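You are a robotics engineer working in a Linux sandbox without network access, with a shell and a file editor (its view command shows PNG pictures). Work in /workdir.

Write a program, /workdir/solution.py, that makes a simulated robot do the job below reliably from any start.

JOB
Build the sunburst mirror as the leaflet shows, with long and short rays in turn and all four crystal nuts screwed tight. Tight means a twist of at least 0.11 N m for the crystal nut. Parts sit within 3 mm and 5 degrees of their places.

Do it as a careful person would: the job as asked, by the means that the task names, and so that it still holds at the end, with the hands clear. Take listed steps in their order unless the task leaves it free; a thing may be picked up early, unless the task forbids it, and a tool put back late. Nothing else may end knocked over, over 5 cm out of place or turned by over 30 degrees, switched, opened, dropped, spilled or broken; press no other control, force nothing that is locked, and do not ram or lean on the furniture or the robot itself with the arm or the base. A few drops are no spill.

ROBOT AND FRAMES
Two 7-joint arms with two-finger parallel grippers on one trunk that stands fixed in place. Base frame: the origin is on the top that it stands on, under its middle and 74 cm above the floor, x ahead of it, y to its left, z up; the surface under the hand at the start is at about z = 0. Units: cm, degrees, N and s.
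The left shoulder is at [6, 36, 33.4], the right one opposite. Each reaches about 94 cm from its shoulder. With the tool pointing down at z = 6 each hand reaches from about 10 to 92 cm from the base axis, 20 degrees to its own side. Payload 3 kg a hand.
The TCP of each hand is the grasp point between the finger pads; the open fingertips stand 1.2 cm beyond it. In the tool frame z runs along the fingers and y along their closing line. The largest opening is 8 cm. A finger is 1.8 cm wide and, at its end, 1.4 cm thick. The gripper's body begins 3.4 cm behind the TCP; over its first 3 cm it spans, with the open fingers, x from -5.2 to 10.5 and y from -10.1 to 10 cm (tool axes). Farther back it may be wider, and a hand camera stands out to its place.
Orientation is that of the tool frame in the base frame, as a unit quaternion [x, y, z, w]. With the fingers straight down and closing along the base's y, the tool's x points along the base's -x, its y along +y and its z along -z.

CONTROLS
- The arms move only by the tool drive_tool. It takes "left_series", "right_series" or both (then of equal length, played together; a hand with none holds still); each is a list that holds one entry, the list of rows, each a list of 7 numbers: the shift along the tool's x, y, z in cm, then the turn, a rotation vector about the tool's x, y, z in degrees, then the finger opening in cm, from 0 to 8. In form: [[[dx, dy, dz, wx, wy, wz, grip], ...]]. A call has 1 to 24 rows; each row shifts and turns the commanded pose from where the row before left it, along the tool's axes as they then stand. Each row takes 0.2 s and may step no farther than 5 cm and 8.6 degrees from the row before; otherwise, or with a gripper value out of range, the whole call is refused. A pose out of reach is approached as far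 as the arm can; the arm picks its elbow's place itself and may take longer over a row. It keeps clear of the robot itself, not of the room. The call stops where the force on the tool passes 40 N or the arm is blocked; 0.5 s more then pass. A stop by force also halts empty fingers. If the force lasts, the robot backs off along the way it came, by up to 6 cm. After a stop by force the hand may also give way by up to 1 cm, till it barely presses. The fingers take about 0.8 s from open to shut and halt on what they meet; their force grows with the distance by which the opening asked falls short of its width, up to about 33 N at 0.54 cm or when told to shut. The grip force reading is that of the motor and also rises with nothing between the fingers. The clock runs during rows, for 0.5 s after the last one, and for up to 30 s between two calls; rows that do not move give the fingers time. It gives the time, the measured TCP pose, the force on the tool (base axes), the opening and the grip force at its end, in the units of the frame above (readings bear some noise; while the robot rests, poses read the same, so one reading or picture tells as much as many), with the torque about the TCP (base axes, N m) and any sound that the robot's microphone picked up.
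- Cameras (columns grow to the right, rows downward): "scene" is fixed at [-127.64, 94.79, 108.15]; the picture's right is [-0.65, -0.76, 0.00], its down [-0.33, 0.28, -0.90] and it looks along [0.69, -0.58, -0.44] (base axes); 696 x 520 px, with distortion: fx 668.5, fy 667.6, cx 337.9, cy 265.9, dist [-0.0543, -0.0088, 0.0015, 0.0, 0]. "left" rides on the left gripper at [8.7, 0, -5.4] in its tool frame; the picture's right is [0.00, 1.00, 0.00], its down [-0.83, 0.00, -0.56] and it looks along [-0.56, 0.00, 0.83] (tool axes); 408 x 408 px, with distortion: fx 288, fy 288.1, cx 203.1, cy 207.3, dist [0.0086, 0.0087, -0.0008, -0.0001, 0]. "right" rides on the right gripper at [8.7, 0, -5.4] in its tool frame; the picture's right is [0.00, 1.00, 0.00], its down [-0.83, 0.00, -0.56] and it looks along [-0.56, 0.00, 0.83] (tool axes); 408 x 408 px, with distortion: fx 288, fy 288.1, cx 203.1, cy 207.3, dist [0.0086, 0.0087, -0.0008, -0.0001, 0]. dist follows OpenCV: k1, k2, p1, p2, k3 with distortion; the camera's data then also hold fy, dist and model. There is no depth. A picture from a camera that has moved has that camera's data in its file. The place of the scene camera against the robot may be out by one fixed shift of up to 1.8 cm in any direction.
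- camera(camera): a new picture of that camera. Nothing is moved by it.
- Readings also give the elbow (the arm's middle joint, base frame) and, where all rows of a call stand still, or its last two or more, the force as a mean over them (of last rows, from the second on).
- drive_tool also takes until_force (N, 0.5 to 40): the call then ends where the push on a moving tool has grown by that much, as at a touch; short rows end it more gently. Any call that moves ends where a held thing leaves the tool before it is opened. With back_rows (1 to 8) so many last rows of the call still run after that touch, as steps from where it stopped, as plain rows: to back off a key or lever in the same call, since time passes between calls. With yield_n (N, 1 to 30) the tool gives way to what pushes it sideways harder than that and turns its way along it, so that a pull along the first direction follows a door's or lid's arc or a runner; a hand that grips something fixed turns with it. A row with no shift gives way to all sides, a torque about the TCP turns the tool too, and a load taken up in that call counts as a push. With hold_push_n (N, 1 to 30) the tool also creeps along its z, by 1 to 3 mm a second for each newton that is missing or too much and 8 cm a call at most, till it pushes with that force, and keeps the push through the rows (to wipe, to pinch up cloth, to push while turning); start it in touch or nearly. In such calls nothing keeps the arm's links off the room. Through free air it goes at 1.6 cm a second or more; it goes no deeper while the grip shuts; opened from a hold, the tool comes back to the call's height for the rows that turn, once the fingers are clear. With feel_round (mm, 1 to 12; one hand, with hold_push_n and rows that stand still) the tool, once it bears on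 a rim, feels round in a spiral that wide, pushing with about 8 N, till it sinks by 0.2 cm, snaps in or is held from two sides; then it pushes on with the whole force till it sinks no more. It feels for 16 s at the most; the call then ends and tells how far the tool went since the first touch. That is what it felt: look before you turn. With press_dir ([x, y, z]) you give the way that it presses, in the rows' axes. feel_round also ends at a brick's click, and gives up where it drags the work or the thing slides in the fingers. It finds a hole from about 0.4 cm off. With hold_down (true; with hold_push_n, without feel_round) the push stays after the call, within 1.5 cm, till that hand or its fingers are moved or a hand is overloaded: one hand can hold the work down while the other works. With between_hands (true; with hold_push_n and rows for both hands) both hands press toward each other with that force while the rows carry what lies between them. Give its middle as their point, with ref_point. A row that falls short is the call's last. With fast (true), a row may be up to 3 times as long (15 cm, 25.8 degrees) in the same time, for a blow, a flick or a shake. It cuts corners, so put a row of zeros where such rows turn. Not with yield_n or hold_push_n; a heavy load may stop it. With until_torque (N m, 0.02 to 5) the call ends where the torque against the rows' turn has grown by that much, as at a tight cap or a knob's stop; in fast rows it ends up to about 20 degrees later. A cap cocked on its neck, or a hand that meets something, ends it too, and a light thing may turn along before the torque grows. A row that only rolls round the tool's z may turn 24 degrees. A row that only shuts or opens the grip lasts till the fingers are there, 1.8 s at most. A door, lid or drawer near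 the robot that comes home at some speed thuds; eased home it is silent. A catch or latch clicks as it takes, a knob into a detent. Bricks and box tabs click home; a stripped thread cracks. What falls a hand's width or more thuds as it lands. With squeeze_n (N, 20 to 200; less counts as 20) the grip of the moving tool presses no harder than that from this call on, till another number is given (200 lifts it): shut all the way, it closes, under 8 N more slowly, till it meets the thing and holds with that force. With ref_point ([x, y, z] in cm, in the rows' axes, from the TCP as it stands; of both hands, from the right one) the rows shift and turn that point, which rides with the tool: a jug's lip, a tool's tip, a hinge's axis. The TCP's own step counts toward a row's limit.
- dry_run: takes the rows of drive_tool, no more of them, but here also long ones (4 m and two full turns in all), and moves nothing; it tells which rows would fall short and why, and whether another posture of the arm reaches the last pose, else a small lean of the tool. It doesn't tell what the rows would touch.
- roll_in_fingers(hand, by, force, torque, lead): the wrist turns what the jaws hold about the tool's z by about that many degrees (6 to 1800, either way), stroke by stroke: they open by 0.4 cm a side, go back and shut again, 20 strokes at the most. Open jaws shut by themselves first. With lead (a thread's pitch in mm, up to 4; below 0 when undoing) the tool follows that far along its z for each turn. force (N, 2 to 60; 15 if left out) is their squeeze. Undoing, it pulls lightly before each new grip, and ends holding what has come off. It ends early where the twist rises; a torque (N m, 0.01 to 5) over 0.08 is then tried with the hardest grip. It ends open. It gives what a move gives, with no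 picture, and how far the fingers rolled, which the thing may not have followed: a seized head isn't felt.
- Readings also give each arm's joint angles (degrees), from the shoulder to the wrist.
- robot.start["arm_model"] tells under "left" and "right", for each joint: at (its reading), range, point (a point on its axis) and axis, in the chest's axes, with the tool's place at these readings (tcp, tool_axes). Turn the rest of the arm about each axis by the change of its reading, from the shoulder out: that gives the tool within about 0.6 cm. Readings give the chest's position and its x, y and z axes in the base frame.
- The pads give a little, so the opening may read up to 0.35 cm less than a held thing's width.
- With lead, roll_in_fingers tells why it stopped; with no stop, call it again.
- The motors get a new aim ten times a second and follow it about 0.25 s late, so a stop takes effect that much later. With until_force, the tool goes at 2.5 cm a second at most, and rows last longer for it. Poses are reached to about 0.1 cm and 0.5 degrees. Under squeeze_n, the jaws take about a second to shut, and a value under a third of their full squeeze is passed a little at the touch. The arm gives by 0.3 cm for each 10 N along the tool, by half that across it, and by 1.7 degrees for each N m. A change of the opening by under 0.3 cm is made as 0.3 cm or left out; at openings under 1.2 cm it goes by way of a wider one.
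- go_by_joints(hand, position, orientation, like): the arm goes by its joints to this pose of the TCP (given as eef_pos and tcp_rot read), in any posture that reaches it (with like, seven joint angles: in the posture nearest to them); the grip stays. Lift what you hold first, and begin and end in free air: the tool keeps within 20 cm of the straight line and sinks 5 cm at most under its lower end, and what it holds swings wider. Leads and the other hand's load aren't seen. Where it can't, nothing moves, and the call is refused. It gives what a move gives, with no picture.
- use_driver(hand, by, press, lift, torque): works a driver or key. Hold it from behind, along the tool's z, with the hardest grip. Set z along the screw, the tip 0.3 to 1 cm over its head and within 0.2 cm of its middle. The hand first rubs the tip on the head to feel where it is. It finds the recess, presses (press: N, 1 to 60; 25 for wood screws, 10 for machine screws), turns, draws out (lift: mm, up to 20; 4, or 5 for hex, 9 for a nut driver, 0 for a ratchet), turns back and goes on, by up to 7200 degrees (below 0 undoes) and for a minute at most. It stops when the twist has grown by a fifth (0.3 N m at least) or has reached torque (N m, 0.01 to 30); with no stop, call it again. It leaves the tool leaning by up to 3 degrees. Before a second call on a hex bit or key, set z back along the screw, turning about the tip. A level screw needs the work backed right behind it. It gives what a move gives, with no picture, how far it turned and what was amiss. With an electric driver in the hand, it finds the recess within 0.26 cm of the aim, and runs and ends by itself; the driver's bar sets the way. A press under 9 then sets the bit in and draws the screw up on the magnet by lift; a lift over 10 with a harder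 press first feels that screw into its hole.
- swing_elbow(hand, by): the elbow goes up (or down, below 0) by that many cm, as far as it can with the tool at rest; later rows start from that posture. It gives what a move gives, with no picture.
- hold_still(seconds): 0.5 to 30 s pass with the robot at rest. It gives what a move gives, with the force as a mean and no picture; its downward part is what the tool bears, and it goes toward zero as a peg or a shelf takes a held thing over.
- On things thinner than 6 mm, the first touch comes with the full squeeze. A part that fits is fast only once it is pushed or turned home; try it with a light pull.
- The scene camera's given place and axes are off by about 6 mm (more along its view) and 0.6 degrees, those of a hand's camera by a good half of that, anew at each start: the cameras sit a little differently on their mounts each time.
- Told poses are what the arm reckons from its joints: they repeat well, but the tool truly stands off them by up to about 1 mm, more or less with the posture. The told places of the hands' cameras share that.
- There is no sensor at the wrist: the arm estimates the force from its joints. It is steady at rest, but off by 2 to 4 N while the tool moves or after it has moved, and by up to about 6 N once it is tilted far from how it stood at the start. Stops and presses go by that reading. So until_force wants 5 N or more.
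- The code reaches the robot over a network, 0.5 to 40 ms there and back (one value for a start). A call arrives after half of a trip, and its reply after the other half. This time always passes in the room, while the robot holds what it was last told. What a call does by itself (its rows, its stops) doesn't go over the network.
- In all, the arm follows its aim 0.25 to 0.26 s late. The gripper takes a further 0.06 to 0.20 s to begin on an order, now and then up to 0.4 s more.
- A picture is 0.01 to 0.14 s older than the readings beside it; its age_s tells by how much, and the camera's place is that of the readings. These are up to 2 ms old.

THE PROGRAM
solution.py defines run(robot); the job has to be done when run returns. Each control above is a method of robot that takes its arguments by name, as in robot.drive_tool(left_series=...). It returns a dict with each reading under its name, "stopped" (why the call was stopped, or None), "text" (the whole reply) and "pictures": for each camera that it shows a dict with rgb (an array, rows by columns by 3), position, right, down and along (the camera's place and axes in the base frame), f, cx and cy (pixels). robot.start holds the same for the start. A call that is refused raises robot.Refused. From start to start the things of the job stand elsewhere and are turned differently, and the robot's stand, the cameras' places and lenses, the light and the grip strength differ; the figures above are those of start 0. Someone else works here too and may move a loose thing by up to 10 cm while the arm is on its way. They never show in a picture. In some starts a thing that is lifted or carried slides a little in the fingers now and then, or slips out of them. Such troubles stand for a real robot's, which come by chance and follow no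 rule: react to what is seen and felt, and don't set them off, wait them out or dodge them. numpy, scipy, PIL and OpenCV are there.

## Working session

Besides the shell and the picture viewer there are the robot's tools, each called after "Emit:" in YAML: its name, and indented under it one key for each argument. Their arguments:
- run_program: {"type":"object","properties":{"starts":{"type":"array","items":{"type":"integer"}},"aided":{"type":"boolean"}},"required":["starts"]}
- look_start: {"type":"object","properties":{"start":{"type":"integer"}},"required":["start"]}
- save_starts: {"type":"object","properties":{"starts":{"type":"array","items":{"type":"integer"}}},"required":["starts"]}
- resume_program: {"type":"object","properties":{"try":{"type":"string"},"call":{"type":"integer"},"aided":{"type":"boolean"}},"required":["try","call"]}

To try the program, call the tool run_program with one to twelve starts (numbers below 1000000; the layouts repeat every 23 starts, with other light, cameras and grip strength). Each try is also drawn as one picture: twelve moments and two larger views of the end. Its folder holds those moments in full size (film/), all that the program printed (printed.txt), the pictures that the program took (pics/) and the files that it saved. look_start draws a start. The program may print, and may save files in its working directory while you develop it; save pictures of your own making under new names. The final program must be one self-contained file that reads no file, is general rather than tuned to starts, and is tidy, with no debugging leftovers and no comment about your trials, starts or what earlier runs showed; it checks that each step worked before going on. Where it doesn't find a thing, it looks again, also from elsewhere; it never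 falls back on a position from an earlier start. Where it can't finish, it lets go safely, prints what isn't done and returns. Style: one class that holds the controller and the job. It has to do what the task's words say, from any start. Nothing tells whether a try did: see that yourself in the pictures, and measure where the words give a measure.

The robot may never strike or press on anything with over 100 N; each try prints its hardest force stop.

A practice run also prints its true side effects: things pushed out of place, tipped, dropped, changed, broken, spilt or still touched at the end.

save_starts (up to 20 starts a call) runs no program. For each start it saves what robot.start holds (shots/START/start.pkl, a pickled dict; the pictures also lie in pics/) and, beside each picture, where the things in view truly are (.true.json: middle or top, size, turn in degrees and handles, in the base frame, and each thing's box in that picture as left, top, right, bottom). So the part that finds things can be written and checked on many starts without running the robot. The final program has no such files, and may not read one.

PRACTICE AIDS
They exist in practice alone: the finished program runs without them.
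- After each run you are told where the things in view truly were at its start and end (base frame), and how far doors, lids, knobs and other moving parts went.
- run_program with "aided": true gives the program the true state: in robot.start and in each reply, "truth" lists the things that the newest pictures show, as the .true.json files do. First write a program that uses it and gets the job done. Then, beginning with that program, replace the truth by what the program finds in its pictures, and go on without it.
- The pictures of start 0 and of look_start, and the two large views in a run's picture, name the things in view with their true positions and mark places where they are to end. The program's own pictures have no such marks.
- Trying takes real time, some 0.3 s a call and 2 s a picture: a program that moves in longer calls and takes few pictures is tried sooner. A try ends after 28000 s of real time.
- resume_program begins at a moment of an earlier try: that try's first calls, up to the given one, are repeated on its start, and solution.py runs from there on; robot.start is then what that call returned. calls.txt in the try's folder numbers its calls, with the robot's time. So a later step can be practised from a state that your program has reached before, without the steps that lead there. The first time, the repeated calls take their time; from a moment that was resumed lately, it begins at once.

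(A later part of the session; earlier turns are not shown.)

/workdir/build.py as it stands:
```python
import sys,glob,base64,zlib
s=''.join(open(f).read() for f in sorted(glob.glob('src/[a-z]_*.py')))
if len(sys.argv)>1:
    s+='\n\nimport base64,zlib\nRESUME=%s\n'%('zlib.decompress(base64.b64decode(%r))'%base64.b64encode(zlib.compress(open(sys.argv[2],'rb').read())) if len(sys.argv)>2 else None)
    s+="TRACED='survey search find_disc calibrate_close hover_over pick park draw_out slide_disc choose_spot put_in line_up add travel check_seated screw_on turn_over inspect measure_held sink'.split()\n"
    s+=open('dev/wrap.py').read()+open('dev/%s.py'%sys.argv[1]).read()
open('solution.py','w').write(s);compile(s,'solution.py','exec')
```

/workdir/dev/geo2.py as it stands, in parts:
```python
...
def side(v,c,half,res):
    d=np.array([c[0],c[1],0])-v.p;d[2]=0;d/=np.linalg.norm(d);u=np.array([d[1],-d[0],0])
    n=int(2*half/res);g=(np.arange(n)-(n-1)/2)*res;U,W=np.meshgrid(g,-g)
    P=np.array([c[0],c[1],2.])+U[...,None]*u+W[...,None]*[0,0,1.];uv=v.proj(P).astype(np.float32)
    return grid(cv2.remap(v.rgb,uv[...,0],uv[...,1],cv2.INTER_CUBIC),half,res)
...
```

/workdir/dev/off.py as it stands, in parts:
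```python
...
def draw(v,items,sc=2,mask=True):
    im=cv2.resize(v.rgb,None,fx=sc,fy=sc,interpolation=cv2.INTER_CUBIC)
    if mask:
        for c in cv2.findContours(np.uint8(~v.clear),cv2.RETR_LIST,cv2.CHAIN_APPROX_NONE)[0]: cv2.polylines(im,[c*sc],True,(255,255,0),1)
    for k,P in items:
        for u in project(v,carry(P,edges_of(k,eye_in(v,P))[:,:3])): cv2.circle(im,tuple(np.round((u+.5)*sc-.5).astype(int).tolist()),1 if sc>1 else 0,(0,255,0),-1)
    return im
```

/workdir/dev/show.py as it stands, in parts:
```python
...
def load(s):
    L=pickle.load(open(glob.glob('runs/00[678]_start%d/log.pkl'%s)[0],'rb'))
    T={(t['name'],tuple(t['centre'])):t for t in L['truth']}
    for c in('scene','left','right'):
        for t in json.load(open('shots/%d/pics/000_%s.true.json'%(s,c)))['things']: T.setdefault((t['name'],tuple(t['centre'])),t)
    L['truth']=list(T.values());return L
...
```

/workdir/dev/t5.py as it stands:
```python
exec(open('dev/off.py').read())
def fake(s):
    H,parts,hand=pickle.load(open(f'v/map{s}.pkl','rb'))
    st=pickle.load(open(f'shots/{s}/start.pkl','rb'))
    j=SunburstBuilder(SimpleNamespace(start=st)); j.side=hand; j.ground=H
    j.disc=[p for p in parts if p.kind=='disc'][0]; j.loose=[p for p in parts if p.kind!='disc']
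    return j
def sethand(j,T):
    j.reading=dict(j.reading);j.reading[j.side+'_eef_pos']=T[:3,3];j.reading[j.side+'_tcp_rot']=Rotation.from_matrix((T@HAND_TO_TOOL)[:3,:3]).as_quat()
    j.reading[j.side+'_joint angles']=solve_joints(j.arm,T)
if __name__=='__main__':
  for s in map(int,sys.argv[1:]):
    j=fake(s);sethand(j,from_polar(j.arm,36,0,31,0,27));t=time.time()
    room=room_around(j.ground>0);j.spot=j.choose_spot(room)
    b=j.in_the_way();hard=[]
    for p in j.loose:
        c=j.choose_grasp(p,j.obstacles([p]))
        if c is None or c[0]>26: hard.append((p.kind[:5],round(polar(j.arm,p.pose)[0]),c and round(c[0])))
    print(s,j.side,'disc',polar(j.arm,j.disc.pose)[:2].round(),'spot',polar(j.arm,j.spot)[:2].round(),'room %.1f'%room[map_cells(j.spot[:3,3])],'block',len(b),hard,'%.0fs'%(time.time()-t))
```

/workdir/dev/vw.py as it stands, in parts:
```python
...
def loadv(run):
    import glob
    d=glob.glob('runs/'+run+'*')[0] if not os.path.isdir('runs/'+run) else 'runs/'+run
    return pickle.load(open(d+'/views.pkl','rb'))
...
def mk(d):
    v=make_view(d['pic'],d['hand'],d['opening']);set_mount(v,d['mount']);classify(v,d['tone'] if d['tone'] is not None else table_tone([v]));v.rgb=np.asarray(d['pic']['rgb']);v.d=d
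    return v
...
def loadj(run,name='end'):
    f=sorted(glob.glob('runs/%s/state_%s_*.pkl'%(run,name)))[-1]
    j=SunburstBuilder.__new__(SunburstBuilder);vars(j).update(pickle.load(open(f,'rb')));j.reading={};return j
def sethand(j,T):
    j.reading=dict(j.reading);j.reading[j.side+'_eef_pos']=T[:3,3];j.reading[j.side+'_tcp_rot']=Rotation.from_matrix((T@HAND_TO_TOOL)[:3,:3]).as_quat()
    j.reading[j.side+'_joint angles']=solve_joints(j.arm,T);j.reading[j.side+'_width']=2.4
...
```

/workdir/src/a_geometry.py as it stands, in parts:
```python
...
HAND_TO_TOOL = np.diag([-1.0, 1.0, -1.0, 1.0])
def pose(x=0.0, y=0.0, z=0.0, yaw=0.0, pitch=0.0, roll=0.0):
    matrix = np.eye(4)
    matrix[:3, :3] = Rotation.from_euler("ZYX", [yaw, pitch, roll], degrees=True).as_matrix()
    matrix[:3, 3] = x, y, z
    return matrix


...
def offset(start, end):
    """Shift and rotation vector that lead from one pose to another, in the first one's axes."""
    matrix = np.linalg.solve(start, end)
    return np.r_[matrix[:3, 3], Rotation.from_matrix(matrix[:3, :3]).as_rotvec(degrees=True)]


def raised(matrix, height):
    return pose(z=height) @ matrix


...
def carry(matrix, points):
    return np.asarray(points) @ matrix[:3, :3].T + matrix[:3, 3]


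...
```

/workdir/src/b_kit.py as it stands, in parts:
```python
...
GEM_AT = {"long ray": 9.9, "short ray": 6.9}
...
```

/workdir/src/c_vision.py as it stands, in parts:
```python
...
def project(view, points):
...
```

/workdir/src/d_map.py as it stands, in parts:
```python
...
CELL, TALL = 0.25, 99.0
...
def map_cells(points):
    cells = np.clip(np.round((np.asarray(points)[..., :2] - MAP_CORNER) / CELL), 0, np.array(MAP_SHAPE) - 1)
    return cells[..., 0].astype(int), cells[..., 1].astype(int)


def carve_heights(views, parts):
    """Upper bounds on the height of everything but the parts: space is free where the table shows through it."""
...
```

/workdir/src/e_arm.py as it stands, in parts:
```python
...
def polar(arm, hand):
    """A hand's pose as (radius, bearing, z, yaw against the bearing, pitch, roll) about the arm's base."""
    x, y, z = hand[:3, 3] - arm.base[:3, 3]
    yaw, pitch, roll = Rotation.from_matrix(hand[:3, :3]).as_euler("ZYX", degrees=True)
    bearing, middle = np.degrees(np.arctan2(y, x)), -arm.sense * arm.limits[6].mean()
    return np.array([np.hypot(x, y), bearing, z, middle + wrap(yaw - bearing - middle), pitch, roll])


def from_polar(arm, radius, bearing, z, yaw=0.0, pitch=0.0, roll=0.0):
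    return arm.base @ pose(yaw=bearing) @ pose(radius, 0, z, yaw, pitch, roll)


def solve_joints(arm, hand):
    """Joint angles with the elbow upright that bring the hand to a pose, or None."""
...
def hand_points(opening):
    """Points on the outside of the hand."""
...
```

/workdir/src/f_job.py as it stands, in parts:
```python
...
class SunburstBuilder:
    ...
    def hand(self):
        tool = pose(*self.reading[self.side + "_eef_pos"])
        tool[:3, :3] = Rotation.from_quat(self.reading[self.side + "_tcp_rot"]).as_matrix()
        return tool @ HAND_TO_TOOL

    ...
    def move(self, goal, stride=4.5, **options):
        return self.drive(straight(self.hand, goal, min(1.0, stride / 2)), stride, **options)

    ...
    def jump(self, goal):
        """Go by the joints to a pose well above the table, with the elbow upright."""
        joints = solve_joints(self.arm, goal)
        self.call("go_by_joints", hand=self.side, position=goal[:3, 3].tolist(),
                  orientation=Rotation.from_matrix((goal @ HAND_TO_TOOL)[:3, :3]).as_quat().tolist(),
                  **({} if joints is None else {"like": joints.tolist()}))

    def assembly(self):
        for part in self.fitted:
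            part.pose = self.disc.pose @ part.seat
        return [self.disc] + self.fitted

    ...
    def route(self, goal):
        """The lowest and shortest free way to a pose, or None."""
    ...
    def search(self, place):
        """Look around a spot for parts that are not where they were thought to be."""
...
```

```bash
cd /workdir && export OMP_NUM_THREADS=1 OPENBLAS_NUM_THREADS=1; cat > /tmp/a.py <<'E'
__name__='x'
exec(open('dev/t5.py').read())
for s in range(23):
    j=fake(s);o=[]
    for p in j.loose:
        if p.kind in GEM_AT:
            a,g,m=(polar(j.arm,p.pose@pose(x=x)) for x in (0,GEM_AT[p.kind],3))
            if m[0]<25: o.append('%s hole(%.0f,%.0f) gem(%.0f,%.0f)'%(p.kind[0],a[0],a[1],g[0],g[1]))
    print(s,j.side[0],o)
j=fake(0)
for z in (1.35,7.35):
  for pitch in (0,12,22,32,42):
    print(z,pitch,[next(r for r in np.arange(8,40,.25) if (lambda q:q is not None and q[3]<=lim)(solve_joints(j.arm,from_polar(j.arm,r,0,z,0,pitch)))) for lim in (174,170,168,166)])
E
python /tmp/a.py; for r in 15 21; do echo == $r; sed -E 's/ +/ /g' runs/014_start$r/dev.log | grep -E "^ ?[0-9.]+ (pick|draw_out|search|<draw|add|slide)" | cut -c1-70 | tr '\n' ';'; done
```

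```text
0 r ['l hole(20,-63) gem(29,-73)', 'l hole(14,21) gem(18,54)']
1 r ['l hole(20,-69) gem(29,-77)', 's hole(21,-35) gem(26,-48)']
2 r ['l hole(17,-78) gem(26,-90)']
3 r ['l hole(15,55) gem(25,63)', 's hole(20,38) gem(26,47)']
4 r ['l hole(20,70) gem(29,65)', 'l hole(19,-61) gem(26,-80)']
5 r ['l hole(17,-66) gem(27,-64)', 'l hole(23,-29) gem(29,-46)', 'l hole(14,76) gem(24,75)']
6 r ['l hole(14,-90) gem(23,-82)', 'l hole(19,-61) gem(29,-67)']
7 r ['l hole(16,88) gem(26,82)', 'l hole(21,-63) gem(31,-69)']
8 r ['l hole(16,90) gem(26,88)', 'l hole(21,-56) gem(27,-76)']
9 r ['l hole(17,-77) gem(26,-68)', 's hole(22,-48) gem(28,-56)']
10 r ['l hole(20,-89) gem(29,-79)', 'l hole(21,52) gem(29,65)', 's hole(14,67) gem(21,66)']
11 r ['l hole(14,60) gem(21,83)', 's hole(22,43) gem(27,54)']
12 r ['l hole(12,48) gem(21,59)', 's hole(21,39) gem(26,52)']
13 r ['l hole(16,-83) gem(26,-77)', 'l hole(19,-47) gem(25,-67)', 's hole(13,74) gem(20,68)']
14 r ['l hole(21,82) gem(31,84)', 'l hole(22,-70) gem(32,-71)']
15 r ['l hole(12,-96) gem(21,-83)', 'l hole(21,82) gem(31,83)']
16 l ['l hole(11,41) gem(17,76)', 'l hole(22,17) gem(28,36)', 's hole(18,32) gem(21,51)']
17 l ['l hole(22,7) gem(25,30)', 'l hole(13,-9) gem(13,35)', 's hole(16,10) gem(19,30)']
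18 r ['s hole(17,74) gem(23,79)']
19 r ['l hole(17,84) gem(26,76)', 'l hole(17,-39) gem(25,-56)', 'l hole(13,-57) gem(22,-73)']
20 l ['l hole(12,50) gem(21,53)', 'l hole(22,12) gem(25,35)', 's hole(22,42) gem(28,52)']
21 l ['l hole(14,41) gem(21,67)', 'l hole(22,3) gem(24,27)', 's hole(14,-9) gem(11,19)']
22 r ['l hole(16,86) gem(26,85)', 'l hole(22,-62) gem(31,-72)', 's hole(21,-37) gem(26,-49)']
1.35 0 [np.float64(27.0), np.float64(29.5), np.float64(30.75), np.float64(32.0)]
1.35 12 [np.float64(23.25), np.float64(25.75), np.float64(27.0), np.float64(28.25)]
1.35 22 [np.float64(19.5), np.float64(22.0), np.float64(23.25), np.float64(24.5)]
1.35 32 [np.float64(15.5), np.float64(18.0), np.float64(19.25), np.float64(20.5)]
1.35 42 [np.float64(11.0), np.float64(13.75), np.float64(15.0), np.float64(16.25)]
7.35 0 [np.float64(29.5), np.float64(31.75), np.float64(33.0), np.float64(34.25)]
7.35 12 [np.float64(25.25), np.float64(27.5), np.float64(28.75), np.float64(30.0)]
7.35 22 [np.float64(21.5), np.float64(23.75), np.float64(25.0), np.float64(26.0)]
7.35 32 [np.float64(17.5), np.float64(19.75), np.float64(21.0), np.float64(22.25)]
7.35 42 [np.float64(13.5), np.float64(15.75), np.float64(17.0), np.float64(18.25)]
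== 15
 72.9 pick short ray(25.54,-12.46,0.00 y67.5 t0.0); 88.5 pick bezel(25.01,11.76,0.00 y9.7 t0.0); 104.3 pick short ray(40.30,-7.63,0.00 y94.5 t0.0); 120.7 pick long ray(36.18,-13.22,0.00 y89.8 t0.0); 138.4 pick long ray(19.77,-12.15,0.00 y90.2 t0.0); 154.0 pick short ray(31.53,-16.14,0.00 y88.9 t0.0); 169.5 slide_disc; 185.6 slide_disc; 214.9 add long ray; 214.9 pick long ray(17.84,11.49,0.00 y76.0 t0.0); 233.4 add long ray; 233.4 pick long ray(28.46,15.39,0.00 y14.0 t0.0); 249.3 add long ray; 249.3 pick long ray(37.15,-54.04,0.00 y-87.2 t0.0); 268.5 add long ray; 268.5 pick long ray(28.93,-51.67,0.00 y-100.9 t0.0); 292.3 add long ray; 292.3 pick long ray(8.64,-15.61,0.00 y83.4 t0.0); 292.3 draw_out long ray(8.64,-15.61,0.00 y83.4 t0.0);== 21
 77.2 pick short ray(23.99,0.97,0.00 y-93.5 t0.0); 94.2 pick short ray(31.60,-2.79,0.00 y-76.2 t0.0); 109.7 pick mirror(40.83,-17.70,0.00 y-0.2 t0.0); 112.0 search (40.83,-17.70,0.00 y-0.2 t0.0); 113.7 pick mirror(45.51,-15.97,0.00 y-0.1 t0.0); 130.9 pick long ray(27.69,-0.59,0.00 y-89.8 t0.0); 150.2 pick short ray(44.60,3.22,0.00 y-65.6 t0.0); 168.5 slide_disc; 182.4 slide_disc; 219.3 add long ray; 219.3 pick long ray(30.57,51.36,0.00 y32.0 t0.0); 247.6 add long ray; 247.6 pick long ray(36.58,38.86,0.00 y97.3 t0.0); 270.8 add long ray; 270.8 pick long ray(27.47,37.04,0.00 y90.6 t0.0); 297.9 add long ray; 297.9 pick long ray(15.88,1.25,0.00 y-70.0 t0.0); 316.1 add long ray; 316.1 pick long ray(11.69,3.76,0.00 y-99.2 t0.0); 316.1 draw_out long ray(11.69,3.76,0.00 y-99.2 t0.0);
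```

View /workdir/start0/pics/000_scene.png

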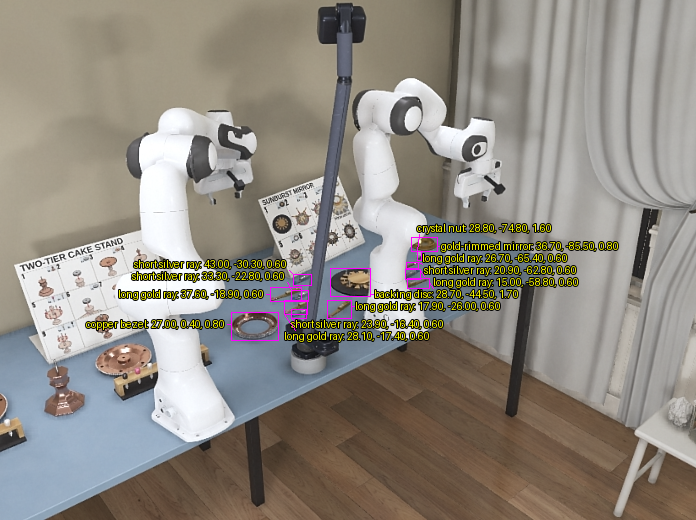

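```bash
cd /workdir && grep -l "dry_run" dev/*.py; grep -h -i -A1 "dry" runs/00*/printed.txt | head -20 | cut -c1-400; ls runs/014_start21/film; ls runs | head -30 | tr '\n' ' '
```

```text
00_0s.png
01_18s.png
02_33s.png
03_67s.png
04_87s.png
05_105s.png
06_134s.png
07_163s.png
08_196s.png
09_233s.png
10_276s.png
11_316s.png
003_start0 004_start0 005_start0 006_start15 006_start16 006_start4 007_start0 007_start1 007_start10 007_start11 007_start2 007_start3 007_start5 007_start6 007_start7 007_start8 007_start9 008_start12 008_start13 008_start14 008_start15 008_start17 008_start18 008_start19 008_start20 008_start21 008_start22 009_start0 009_start4 010_start0 
```

```bash
cd /workdir && cat > dev/p1.py <<'E'
def main(j):
    out=[]
    j.side='right'
    for s in j.arms:
        j.side=s;j.move(raised(j.hand, max(0, 32 - j.hand[2, 3])))
    for s in j.arms:
        j.side=s;j.jump(from_polar(j.arm, 34, 0, 45, 0, 25))
    j.side='left';j.jump(from_polar(j.arm, 32, 0, 62, 0, 25));j.side='right'
    def probe(tag,path):
        rows=[];last=j.hand
        for p in path:
            rows.append([*map(float,offset(last@HAND_TO_TOOL,p@HAND_TO_TOOL)),2.4]);last=p
        try: r=j.robot.dry_run(right_series=[rows]);t=r['text']
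        except Exception as e: t='EXC '+str(e);r={}
        out.append((tag,path,t,{k:v for k,v in r.items() if k not in('text','pictures')}))
    j.jump(from_polar(j.arm,40,45,12,0,0))
    for x in (6,9,12,15):
        for y in (-14,-8,-2,6,14):
            for yaw,pitch in ((90,0),(90,25),(45,0),(135,0)):
                probe(('mast',x,y,yaw,pitch),[pose(x+14,y,8,yaw,pitch),pose(x,y,8,yaw,pitch),pose(x,y,1.35,yaw,pitch)])
    for x,y in ((22,28),(26,28),(20,20),(16,20),(12,20),(26,36),(30,36),(19,34)):
        for yaw in (75,165):
            probe(('other',x,y,yaw),[pose(x+14,y-10,8,yaw),pose(x,y,8,yaw),pose(x,y,1.35,yaw)])
    j.jump(from_polar(j.arm,40,0,12,0,0))
    for r in (12,14,16,18,21,24):
        for pitch in (0,15,30,42):
            for yaw in (0,45,90,180):
                T=lambda r,z:from_polar(j.arm,r,0,z,0,pitch)@pose(yaw=yaw)
                probe(('base',r,pitch,yaw),[from_polar(j.arm,40,0,12,0,0)@pose(yaw=yaw*.5),T(36,8),T(r,6),T(r,2.5)])
    pickle.dump(out,open('probe.pkl','wb'))
    print(out[0][2]);print(out[0][3].keys())
E
python build.py p1
```

```text
(no output)
```

Emit:
run_program:
  starts: [0]

```text
start 0: the program ran to its end; ended at 15 s after 199 calls; force stops 0; side effects: none; picture: runs/015_start0/film.png
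truly, at the start (base frame, cm): backing disc middle [28.7, -44.5, 1.7], turned -92.0 degrees; long gold ray middle [17.9, -26.0, 0.6], turned 106.0 degrees; short silver ray middle [23.9, -16.4, 0.6], turned 81.0 degrees; long gold ray middle [28.1, -17.4, 0.6], turned 94.0 degrees; short silver ray middle [33.3, -22.8, 0.6], turned 91.0 degrees; long gold ray middle [37.6, -18.9, 0.6], turned 88.0 degrees; short silver ray middle [43.0, -30.3, 0.6], turned 97.0 degrees; long gold ray middle [15.0, -58.8, 0.6], turned -95.0 degrees; short silver ray middle [20.9, -62.8, 0.6], turned -85.0 degrees; long gold ray middle [26.7, -65.4, 0.6], turned -93.0 degrees; short silver ray middle [30.4, -62.4, 0.6], turned -86.0 degrees; long gold ray middle [36.4, -68.5, 0.6], turned -97.0 degrees; short silver ray middle [41.5, -66.5, 0.6], turned -84.0 degrees; gold-rimmed mirror middle [36.7, -85.5, 0.8], turned -112.0 degrees; copper bezel middle [27.0, 0.4, 0.8], turned -57.0 degrees; crystal nut middle [28.8, -74.8, 1.6], turned -54.0 degrees
truly, at the end (base frame, cm): backing disc middle [28.7, -44.5, 1.7], turned -92.0 degrees; long gold ray middle [17.9, -26.0, 0.6], turned 106.0 degrees; short silver ray middle [23.9, -16.4, 0.6], turned 81.0 degrees; long gold ray middle [28.1, -17.4, 0.6], turned 94.0 degrees; short silver ray middle [33.3, -22.8, 0.6], turned 91.0 degrees; long gold ray middle [37.6, -18.9, 0.6], turned 88.0 degrees; short silver ray middle [43.0, -30.3, 0.6], turned 97.0 degrees; long gold ray middle [15.0, -58.8, 0.6], turned -95.0 degrees; short silver ray middle [20.9, -62.8, 0.6], turned -85.0 degrees; long gold ray middle [26.7, -65.4, 0.6], turned -93.0 degrees; gold-rimmed mirror middle [36.7, -85.5, 0.8], turned -112.0 degrees; copper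 bezel middle [27.0, 0.4, 0.8], turned -57.0 degrees; crystal nut middle [28.8, -74.8, 1.6], turned -54.0 degrees; crystal nut middle [15.4, -75.3, 1.6], turned -112.0 degrees; crystal nut middle [16.0, -70.5, 1.6], turned -83.0 degrees; sunburst leaflet middle [59.3, -47.0, 13.3], turned -81.0 degrees
right hand would fall short: row 2, 3 (row 2: joint 4 at its end (1 is at the shoulder); short by 11.7 cm and 0.0 degrees; another posture of the arm reaches the last pose)
dict_keys(['stopped', 'right hand would fall short'])
t 14.6 fitted 0 cpu 1
```

```bash
cd /workdir && cat > /tmp/a.py <<'E'
import pickle,re,sys
O=pickle.load(open(sys.argv[1]+'/probe.pkl','rb'))
kinds={}
last=None
for tag,path,t,r in O:
    t=t.strip()
    why=re.search(r'\(row (\d): ([^;]*); short by ([\d.]+) cm and ([\d.]+)',t)
    if why:
        k=kinds.setdefault(why.group(2),chr(65+len(kinds)))
        s='%s%s:%s'%(k,why.group(1),why.group(3))+('+' if 'another posture of the arm reaches' in t else '~' if 'lean' in t else '!')
    else: s='ok' if 'short' not in t or 'no row' in t else t[:60]
    key=tag[:3]
    if key!=last: print('\n',key,end=' ');last=key
    print('%-9s'%s,end='')
print(kinds)
print({re.sub(r'[\d.]+','#',o[2].split(';',2)[-1]) for o in O})
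E
python /tmp/a.py runs/015_start0
```

```text
 ('mast', 6, -14) A2:11.7+ ok       A2:11.7+ A2:11.7+ 
 ('mast', 6, -8) A3:5.3+  B3:1.8!  B2:2.3!  A3:5.3+  
 ('mast', 6, -2) B2:5.4!  B2:5.7!  B2:1.9!  B3:6.2!  
 ('mast', 6, 6) B3:5.0!  B3:4.7+  B2:4.5!  B2:3.5!  
 ('mast', 6, 14) ok       C2:9.9+  ok       ok       
 ('mast', 9, -14) A2:8.8+  ok       A2:8.8+  A2:8.8+  
 ('mast', 9, -8) A3:5.3+  B3:1.8!  B3:5.8!  A3:5.3+  
 ('mast', 9, -2) B2:2.3!  B2:2.6!  B3:5.0!  ok       
 ('mast', 9, 6) ok       ok       B2:1.6!  B2:0.7!  
 ('mast', 9, 14) ok       C2:6.9+  ok       ok       
 ('mast', 12, -14) A2:5.7+  ok       A2:5.7+  A2:5.7+  
 ('mast', 12, -8) A3:5.3+  B3:0.4!  A3:5.3!  A3:5.3+  
 ('mast', 12, -2) B3:5.0!  B3:5.8!  ok       ok       
 ('mast', 12, 6) ok       ok       ok       ok       
 ('mast', 12, 14) ok       C2:3.9+  ok       ok       
 ('mast', 15, -14) A2:2.9+  ok       A2:2.9+  A2:2.9+  
 ('mast', 15, -8) ok       ok       ok       ok       
 ('mast', 15, -2) ok       B3:0.6!  ok       ok       
 ('mast', 15, 6) ok       ok       ok       ok       
 ('mast', 15, 14) ok       C2:0.9+  ok       ok       
 ('other', 22, 28) B2:2.7!  ok       
 ('other', 26, 28) ok       ok       
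 ('other', 20, 20) ok       ok       
 ('other', 16, 20) ok       ok       
 ('other', 12, 20) C2:0.8+  B2:1.6!  
 ('other', 26, 36) C2:0.4!  ok       
 ('other', 30, 36) ok       ok       
 ('other', 19, 34) B2:8.1!  B2:3.2!  
 ('base', 12, 0) A3:12.7! A3:12.7! A3:12.7! D3:15.9! 
 ('base', 12, 15) A3:8.0!  A3:8.0!  A3:8.0!  A3:12.1! 
 ('base', 12, 30) A3:2.4!  A3:2.4!  A3:6.1!  A3:6.1!  
 ('base', 12, 42) A3:1.1!  B3:2.1!  B3:3.2!  A3:1.1+  
 ('base', 14, 0) A3:10.5! A3:10.5! A3:10.5! A3:15.5! 
 ('base', 14, 15) A3:6.1!  A3:6.1!  A3:6.1!  D3:8.5!  
 ('base', 14, 30) B3:1.7!  B3:0.4!  A3:4.1!  D3:2.4+  
 ('base', 14, 42) B4:2.3!  B4:1.3!  B3:1.1!  ok       
 ('base', 16, 0) A3:8.5!  A3:8.6!  A3:8.6!  D3:11.9+ 
 ('base', 16, 15) A3:3.9!  A3:3.9+  A3:3.9!  A3:8.1+  
 ('base', 16, 30) B4:3.4!  ok       A3:2.0!  A3:2.0+  
 ('base', 16, 42) ok       ok       ok       ok       
 ('base', 18, 0) A3:6.3!  A3:6.4+  A3:6.4!  A3:11.5+ 
 ('base', 18, 15) A3:1.9!  A3:1.9+  A3:1.9!  D3:4.4+  
 ('base', 18, 30) ok       ok       ok       ok       
 ('base', 18, 42) ok       ok       ok       ok       
 ('base', 21, 0) A3:3.1+  A3:3.2+  A3:3.2+  D3:6.8+  
 ('base', 21, 15) ok       ok       ok       A3:2.9+  
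 ('base', 21, 30) ok       ok       ok       ok       
 ('base', 21, 42) ok       ok       ok       ok       
 ('base', 24, 0) ok       ok       ok       D3:3.8+  
 ('base', 24, 15) ok       ok       ok       ok       
 ('base', 24, 30) ok       ok       ok       ok       
 ('base', 24, 42) ok       ok       ok       ok       {'joint 4 at its end (1 is at the shoulder)': 'A', "the arm would meet the robot's body": 'B', 'the arm would meet the other arm': 'C', 'joint 4, 7 at its end (1 is at the shoulder)': 'D'}
{' no clear posture reaches the last pose from here)', ' another posture of the arm reaches the last pose)', ' no clear posture reaches the last pose from here; it does with the tool turned by [-#, #, -#] degrees about the base axes)', ' no clear posture reaches the last pose from here; it does with the tool turned by [-#, #, #] degrees about the base axes)', ' no clear posture reaches the last pose from here; it does with the tool turned by [#, #, #] degrees about the base axes)', ' no clear posture reaches the last pose from here; it does with the tool turned by [#, #, -#] degrees about the base axes)', 'every row is in reach'}
```

```bash
cd /workdir && for r in 1 4 8 12 15 17 20 21; do echo "== $r"; sed -E 's/ +/ /g' runs/014_start$r/dev.log | grep -E "search|<measure_held|<line_up|<sink False|<check_seated|<pick False|draw_out|passed its limit" | grep -v -E "<pick False" | cut -c1-60 | tr '\n' ';' | cut -c1-900; echo; done; sed -E 's/ +/ /g' runs/014_start12/dev.log | awk '$1>=222 && $1<=236' | cut -c1-150
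```

```text
== 1

== 4
 220.0 <check_seated True cpu0; 236.7 <check_seated True cpu0; 262.6 <check_seated True cpu0; 268.6 .185 drive 7 (14.70,-15.38,1.50 y56.7 t22.1) w2.44 F ; 290.9 <check_seated True cpu0; 315.7 <check_seated True cpu0; 363.8 <check_seated True cpu0; 389.4 <check_seated True cpu0; 407.8 <check_seated True cpu0; 425.8 <check_seated True cpu0; 451.1 <check_seated True cpu0; 481.7 <check_seated True cpu0; 481.7 draw_out short ray(41.19,-53.47,0.00 y-89.8 t0.0); 501.9 search (36.89,-49.28,0.00 y-90.0 t0.0); 531.6 <sink False cpu0; 537.6 <check_seated True cpu0; 566.5 <check_seated True cpu0; 576.3 search (22.45,-3.13,2.75 y-8.6 t0.3); 594.4 <check_seated True cpu0; 742.5 .414 roll_ (42.76,0.77,4.71 y21.6 t0.9) w0.00 F [-0.8; 760.4 <check_seated False cpu0; 777.7 <line_up False cpu0;

== 8
 110.4 search (32.39,11.55,0.00 y16.5 t0.0);

== 12
 227.4 search (20.01,-10.35,0.00 y89.0 t0.0);

== 15
 181.0 .130 drive 24 (29.74,-11.28,3.38 y-11.8 t22.1) w0.44 ; 233.4 <check_seated True cpu0; 249.3 <check_seated True cpu0; 268.5 <check_seated True cpu0; 292.3 <check_seated True cpu0; 292.3 draw_out long ray(8.64,-15.61,0.00 y83.4 t0.0); self.draw_out(part); File "solution.py", line 1267, in draw_out;

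== 17
 95.7 search (17.36,-15.48,0.00 y1.4 t0.0); 106.6 <measure_held False cpu0;

== 20

== 21
 112.0 search (40.83,-17.70,0.00 y-0.2 t0.0); 176.6 .126 drive 24 (29.61,11.50,3.33 y32.0 t0.2) w0.43 F [; 247.6 <check_seated True cpu0; 270.8 <check_seated True cpu0; 297.9 <check_seated True cpu0; 316.1 <check_seated True cpu0; 316.1 draw_out long ray(11.69,3.76,0.00 y-99.2 t0.0); self.draw_out(part); File "solution.py", line 1267, in draw_out;

 222.8 .152 drive 7 (20.07,-7.25,1.31 y88.9 t0.5) w2.42 F [-0.4, 0.9, 0.8] T -0.05 q [ 18 -3 165 -5] 
 224.1 .153 drive 2 (20.07,-7.26,1.31 y89.4 t0.5) w0.00 F [-0.6, 0.9, 0.1] T -0.01 q [ 18 -3 165 -6] 
 225.2 .154 drive 2 (20.07,-7.26,1.30 y89.4 t0.5) w2.40 F [-0.7, 0.8, 0.0] T 0.0 q [ 18 -3 165 -6] 
 226.3 .155 drive 3 (20.08,-7.32,7.36 y88.9 t0.3) w2.40 F [-0.9, 1.7, -0.4] T -0.22 q [ 2 26 170 -22] 
 226.3 <pick False cpu0
 226.3 pick long ray(20.01,-10.35,0.00 y89.0 t0.0)
 226.3 hover_over long ray(20.01,-10.35,0.00 y89.0 t0.0) (20.07,-7.30,7.35 y89.0 t0.0) 2.4
 226.3 travel (20.07,-7.30,7.35 y89.0 t0.0) 2.4
 227.4 .156 drive 2 (20.07,-7.30,7.37 y88.9 t0.4) w2.40 F [-1.0, 1.3, -0.3] T -0.21 q [ 2 25 170 -20] 
 227.4 look v36
 227.4 fit long ray q0.00 n75 d [ 0. -0. 0. 0. 0. 0.] (20.02,-10.19,0.00 y89.0 t0.0) 
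 227.4 search (20.01,-10.35,0.00 y89.0 t0.0)
 227.4 travel (22.41,-5.96,20.00 y61.4 t25.0)
 229.4 .158 drive 7 (22.42,-6.01,20.00 y61.6 t25.0) w2.40 F [-1.9, 1.6, -0.3] T 0.02 q [ -9 22 147 -3] 
 229.4 look v37
 229.4 fit disc q0.93 n130 d [-0.05 -0.03 0.02 -0.01 -0.01 0.08] (42.99,-3.83,0.02 y60.7 t0.0) 
 229.4 <hover_over False cpu0
 229.4 <pick False cpu0
 229.4 pick long ray(12.54,10.46,0.00 y82.0 t0.0)
 229.4 hover_over long ray(12.54,10.46,0.00 y82.0 t0.0) (12.97,13.48,7.35 y82.0 t0.0) 2.4
 229.4 travel (12.97,13.48,7.35 y82.0 t0.0) 2.4
 231.9 .160 drive 8 (12.94,13.48,7.25 y82.1 t0.2) w2.40 F [-1.6, 0.8, 1.1] T -0.04 q [ 23 24 136 16] 
 231.9 look v38
 231.9 fit long ray q1.00 n75 d [-0.03 0. -0. -0. 0. 0.03] (12.49,10.41,0.00 y82.2 t0.0) 
 231.9 fit long ray q1.00 n75 d [-0.02 -0. -0. -0. 0. 0. ] (12.49,10.41,-0.00 y82.2 t0.0) 
 231.9 <hover_over True cpu0
 232.9 .162 drive 2 (12.91,13.43,3.54 y82.1 t0.4) w2.40 F [-1.6, 0.6, -0.2] T 0.07 q [ 28 20 135 20] 
 234.8 .163 drive 7 (12.93,13.49,1.37 y82.1 t0.2) w2.40 F [-0.2, 1.6, 0.8] T 0.07 q [ 32 18 133 21] 
```

```bash
cd /workdir && sed -E 's/ +/ /g; s/ q \[[^]]*\]//' runs/014_start15/dev.log | awk '$1>=169 && $1<=200' | cut -c1-140; echo; grep -h "passed its limit" runs/014_start{21,4}/dev.log | sed -E 's/ +/ /g' | cut -c1-120
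```

```text
 169.5 .124 drive 4 (23.90,19.16,6.36 y72.2 t0.2) w2.40 F [0.0, -1.5, -2.3] T -0.17 
 169.5 slide_disc
 169.5 travel (28.14,-28.36,9.09 y-11.7 t22.0) 2.0
 172.9 .125 drive 14 (28.31,-28.27,9.17 y-11.3 t22.0) w2.00 F [1.6, -2.8, -0.5] T -0.01 
 172.9 look v29
 172.9 fit disc q0.98 n263 d [ 0.05 -0.04 0. -0.02 0. -0.1 ] (25.66,-33.55,0.00 y71.6 t0.0) 
 173.9 .127 drive 2 (26.78,-28.04,5.38 y-11.8 t22.0) w2.00 F [0.9, -1.2, -0.9] T 0.02 
 175.8 .128 drive 7 (26.01,-27.91,3.54 y-12.0 t22.0) w2.00 F [1.2, -0.8, 0.1] T 0.01 
 177.2 .129 drive 2 (26.02,-27.90,3.54 y-11.8 t22.0) w0.44 F [1.1, 0.6, 0.2] T 0.05 
 181.0 .130 drive 24 (29.74,-11.28,3.38 y-11.8 t22.1) w0.44 F [-0.5, -4.4, -1.8] T -0.07 stopped in row 17 (right hand): the force on the to
 182.2 .131 drive 2 (29.74,-11.27,3.38 y-11.8 t22.1) w2.02 F [1.5, -1.7, -1.6] T -0.07 
 183.3 .132 drive 3 (31.90,-11.79,8.92 y-11.8 t22.1) w2.02 F [0.7, -1.7, -0.9] T -0.07 
 183.3 find_disc
 183.3 travel (33.28,-13.82,22.00 y39.1 t25.0)
 185.6 .133 drive 9 (33.34,-13.79,22.00 y39.1 t24.9) w2.02 F [-0.1, -1.9, -2.1] T -0.04 
 185.6 look v30
 185.6 fit disc q0.95 n339 d [ 0. -0. 0.01 -0.01 -0. 0.33] (28.50,-16.86,0.01 y63.6 t0.0) 
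 185.6 slide_disc
 185.6 travel (29.63,-11.27,9.53 y-14.6 t0.0) 2.0
 188.2 .135 drive 9 (29.59,-11.29,9.51 y-14.6 t0.1) w2.02 F [0.3, -2.2, -1.1] T 0.07 
 188.2 look v31
 188.2 fit disc q0.99 n264 d [ 0.04 0.01 0.02 -0.02 0.04 -0.24] (28.51,-16.82,0.02 y63.3 t0.0) 
 189.2 .137 drive 2 (29.67,-11.24,5.55 y-14.5 t0.1) w2.02 F [-0.7, -2.1, 1.4] T 0.07 
 191.1 .138 drive 7 (29.68,-11.23,3.58 y-14.5 t0.1) w2.02 F [0.7, -0.4, -0.3] T 0.07 
 192.4 .139 drive 2 (29.67,-11.26,3.57 y-14.5 t0.1) w0.44 F [0.3, -2.0, -0.6] T 0.12 
 196.1 .140 drive 12 (32.64,-0.21,3.49 y-14.6 t0.4) w0.44 F [-0.2, -0.7, -3.0] T -0.1 
 198.0 .141 drive 2 (32.66,-0.18,3.51 y-14.6 t0.4) w2.05 F [1.2, -1.3, -0.9] T -0.01 
 199.1 .142 drive 3 (32.62,-0.19,9.48 y-14.6 t0.4) w2.05 F [-0.6, -0.8, -0.5] T -0.1 
 199.1 find_disc
 199.1 travel (34.71,-1.97,22.00 y49.8 t25.0)

 176.6 .126 drive 24 (29.61,11.50,3.33 y32.0 t0.2) w0.43 F [-1.7, 1.0, -0.1] T 0.06 q [ 14 5 163 93] stopped in row 4 (l
 268.6 .185 drive 7 (14.70,-15.38,1.50 y56.7 t22.1) w2.44 F [-0.2, 0.7, -0.2] T -0.02 q [ 12 4 169 2] stopped in row 7 (
 742.5 .414 roll_ (42.76,0.77,4.71 y21.6 t0.9) w0.00 F [-0.8, -0.6, 1.4] T 0.01 q [ 26 -3 133 21] the force on the tool 
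```

```bash
cd /workdir && export OMP_NUM_THREADS=1 OPENBLAS_NUM_THREADS=1; cat > /tmp/a.py <<'E'
__name__='x'
exec(open('dev/vw.py').read())
MAST_RADIUS=0
ims=[]
for run in ('014_start15','014_start21'):
    V=loadv(run);j=loadj(run,'survey')
    idx=[i for i,d in enumerate(V) if d['disc'] is None][-12:]
    vs=[]
    for i in idx:
        d=dict(V[i]);d['mount']=j.mount;d['tone']=j.tone;vs.append(mk(d))
    H=carve_heights(vs,j.loose+j.assembly())
    im=cv2.applyColorMap(np.uint8(np.clip(np.sqrt(H)*45,0,255)),cv2.COLORMAP_TURBO)[...,::-1].copy();im[H==0]=255;im[H>=TALL]=60
    for x,y in ((0,0),(6,36),(6,-36)):
        r,c=map_cells([x,y,0]);cv2.circle(im,(int(c),int(r)),2,(255,0,0),-1);cv2.circle(im,(int(c),int(r)),40,(255,0,0),1)
    ims.append(cv2.resize(im[20:220,520-220:520+220][::-1,::-1],None,fx=2,fy=2,interpolation=0))
    best=max(vs,key=lambda v:-np.linalg.norm(project(v,[0,0,3])-204))
    ims.append(cv2.resize(draw(best,[],1,False),(400,400)))
cv2.imwrite('v/a.png',np.vstack([np.hstack(ims[:2]),np.hstack(ims[2:])])[...,::-1])
E
python /tmp/a.py
```

```text
(no output)
```

View /workdir/v/a.png

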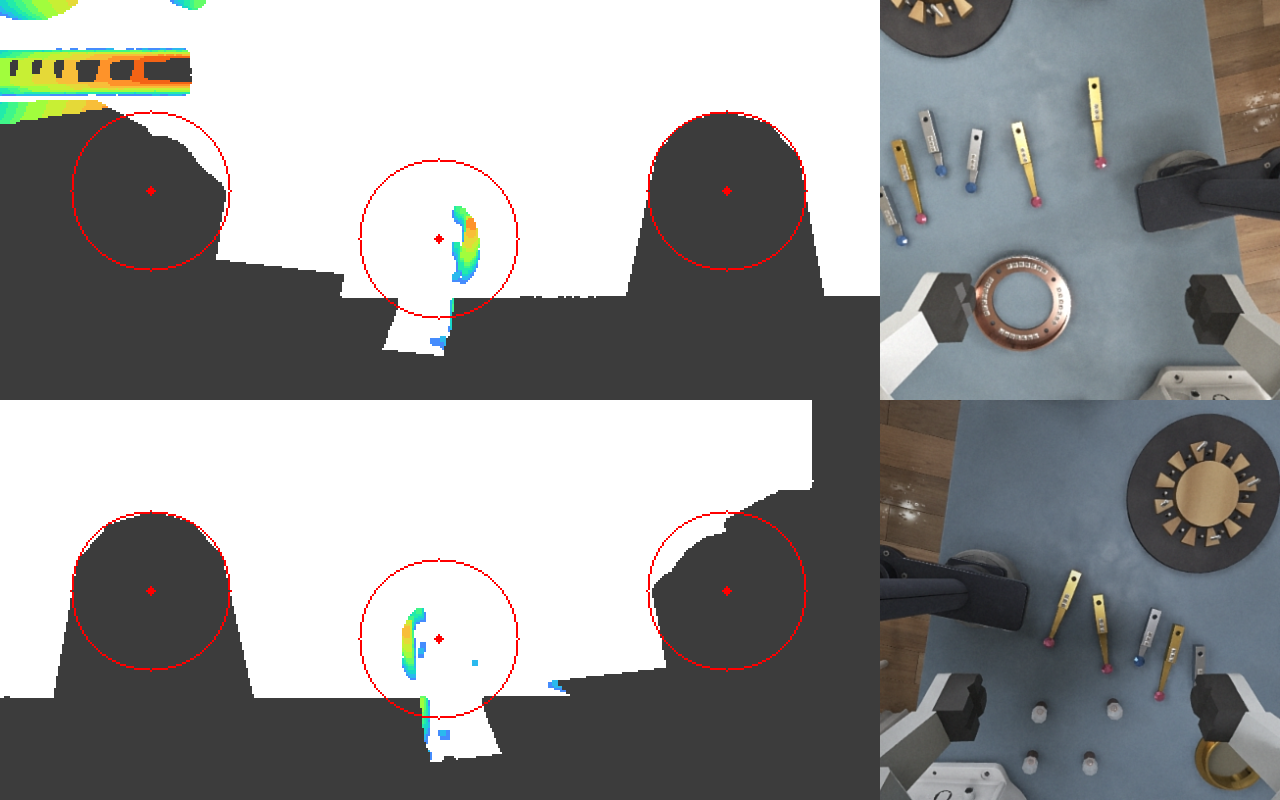

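```bash
cd /workdir && export OMP_NUM_THREADS=1 OPENBLAS_NUM_THREADS=1; cat > /tmp/a.py <<'E'
__name__='x'
exec(open('dev/vw.py').read())
import collections
for run,h,g in (('014_start1',(34.71,8.15,4.22,37.2),(54.08,-68.44,4.22,-84)),('014_start8',(18.63,15.31,4.19,76.4),(47.35,-51.07,4.16,30)),('014_start12',(13.06,13.43,6.34,81.6),(46.76,-0.55,22,41,25))):
    j=loadj(run);sethand(j,pose(*h));why=collections.Counter()
    f=j.is_free
    def g_(path,heights,opening,cargo=()):
        points = np.vstack([hand_points(opening), np.reshape(cargo, (-1, 3))]);sw=np.array([carry(p,points) for p in path]);b=heights[map_cells(sw)]
        bad=(sw[...,2]<b+.3)&(b>0)
        if bad.any():
            i,k=np.argwhere(bad)[0];why[('%.1f'%(i/len(path)),'cargo' if k>=len(hand_points(1)) else tuple(points[k].round().tolist()),tuple((sw[i,k,:2]/5).round()*5))]+=1
        else: why['ik']+=1
        return f(path,heights,opening,cargo)
    j.is_free=g_
    print(run,j.route(pose(*g)) is not None);print([(str(k).replace('np.float64',''),n) for k,n in why.most_common(5)])
E
python /tmp/a.py
```

```text
014_start1 False
[("('0.2', (3.0, -10.0, 4.0), ((55.0), (-15.0)))", 7), ("('0.3', 'cargo', ((50.0), (-15.0)))", 6), ("('0.1', (9.0, 0.0, 17.0), ((50.0), (25.0)))", 6), ("('0.4', (8.0, -5.0, 17.0), ((60.0), (-15.0)))", 4), ("('0.3', (-3.0, -10.0, 4.0), ((55.0), (-15.0)))", 3)]
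014_start8 False
[("('0.1', (-3.0, 10.0, 4.0), ((5.0), (5.0)))", 24), ("('0.1', (9.0, 0.0, 17.0), ((20.0), (30.0)))", 7), ("('0.0', (9.0, 0.0, 17.0), ((20.0), (30.0)))", 6), ("('0.2', 'cargo', ((50.0), (-5.0)))", 5), ("('0.2', (-3.0, 10.0, 4.0), ((5.0), (5.0)))", 4)]
014_start12 False
[("('0.0', (-3.0, 10.0, 4.0), ((0.0), (10.0)))", 12), ("('0.0', (5.0, -8.0, 17.0), ((20.0), (20.0)))", 11), ("('0.0', (-4.0, 8.0, 17.0), ((5.0), (10.0)))", 11), ("('0.0', (8.0, -5.0, 17.0), ((20.0), (20.0)))", 6), ("('0.3', (8.0, -5.0, 28.0), ((20.0), (20.0)))", 4)]
```

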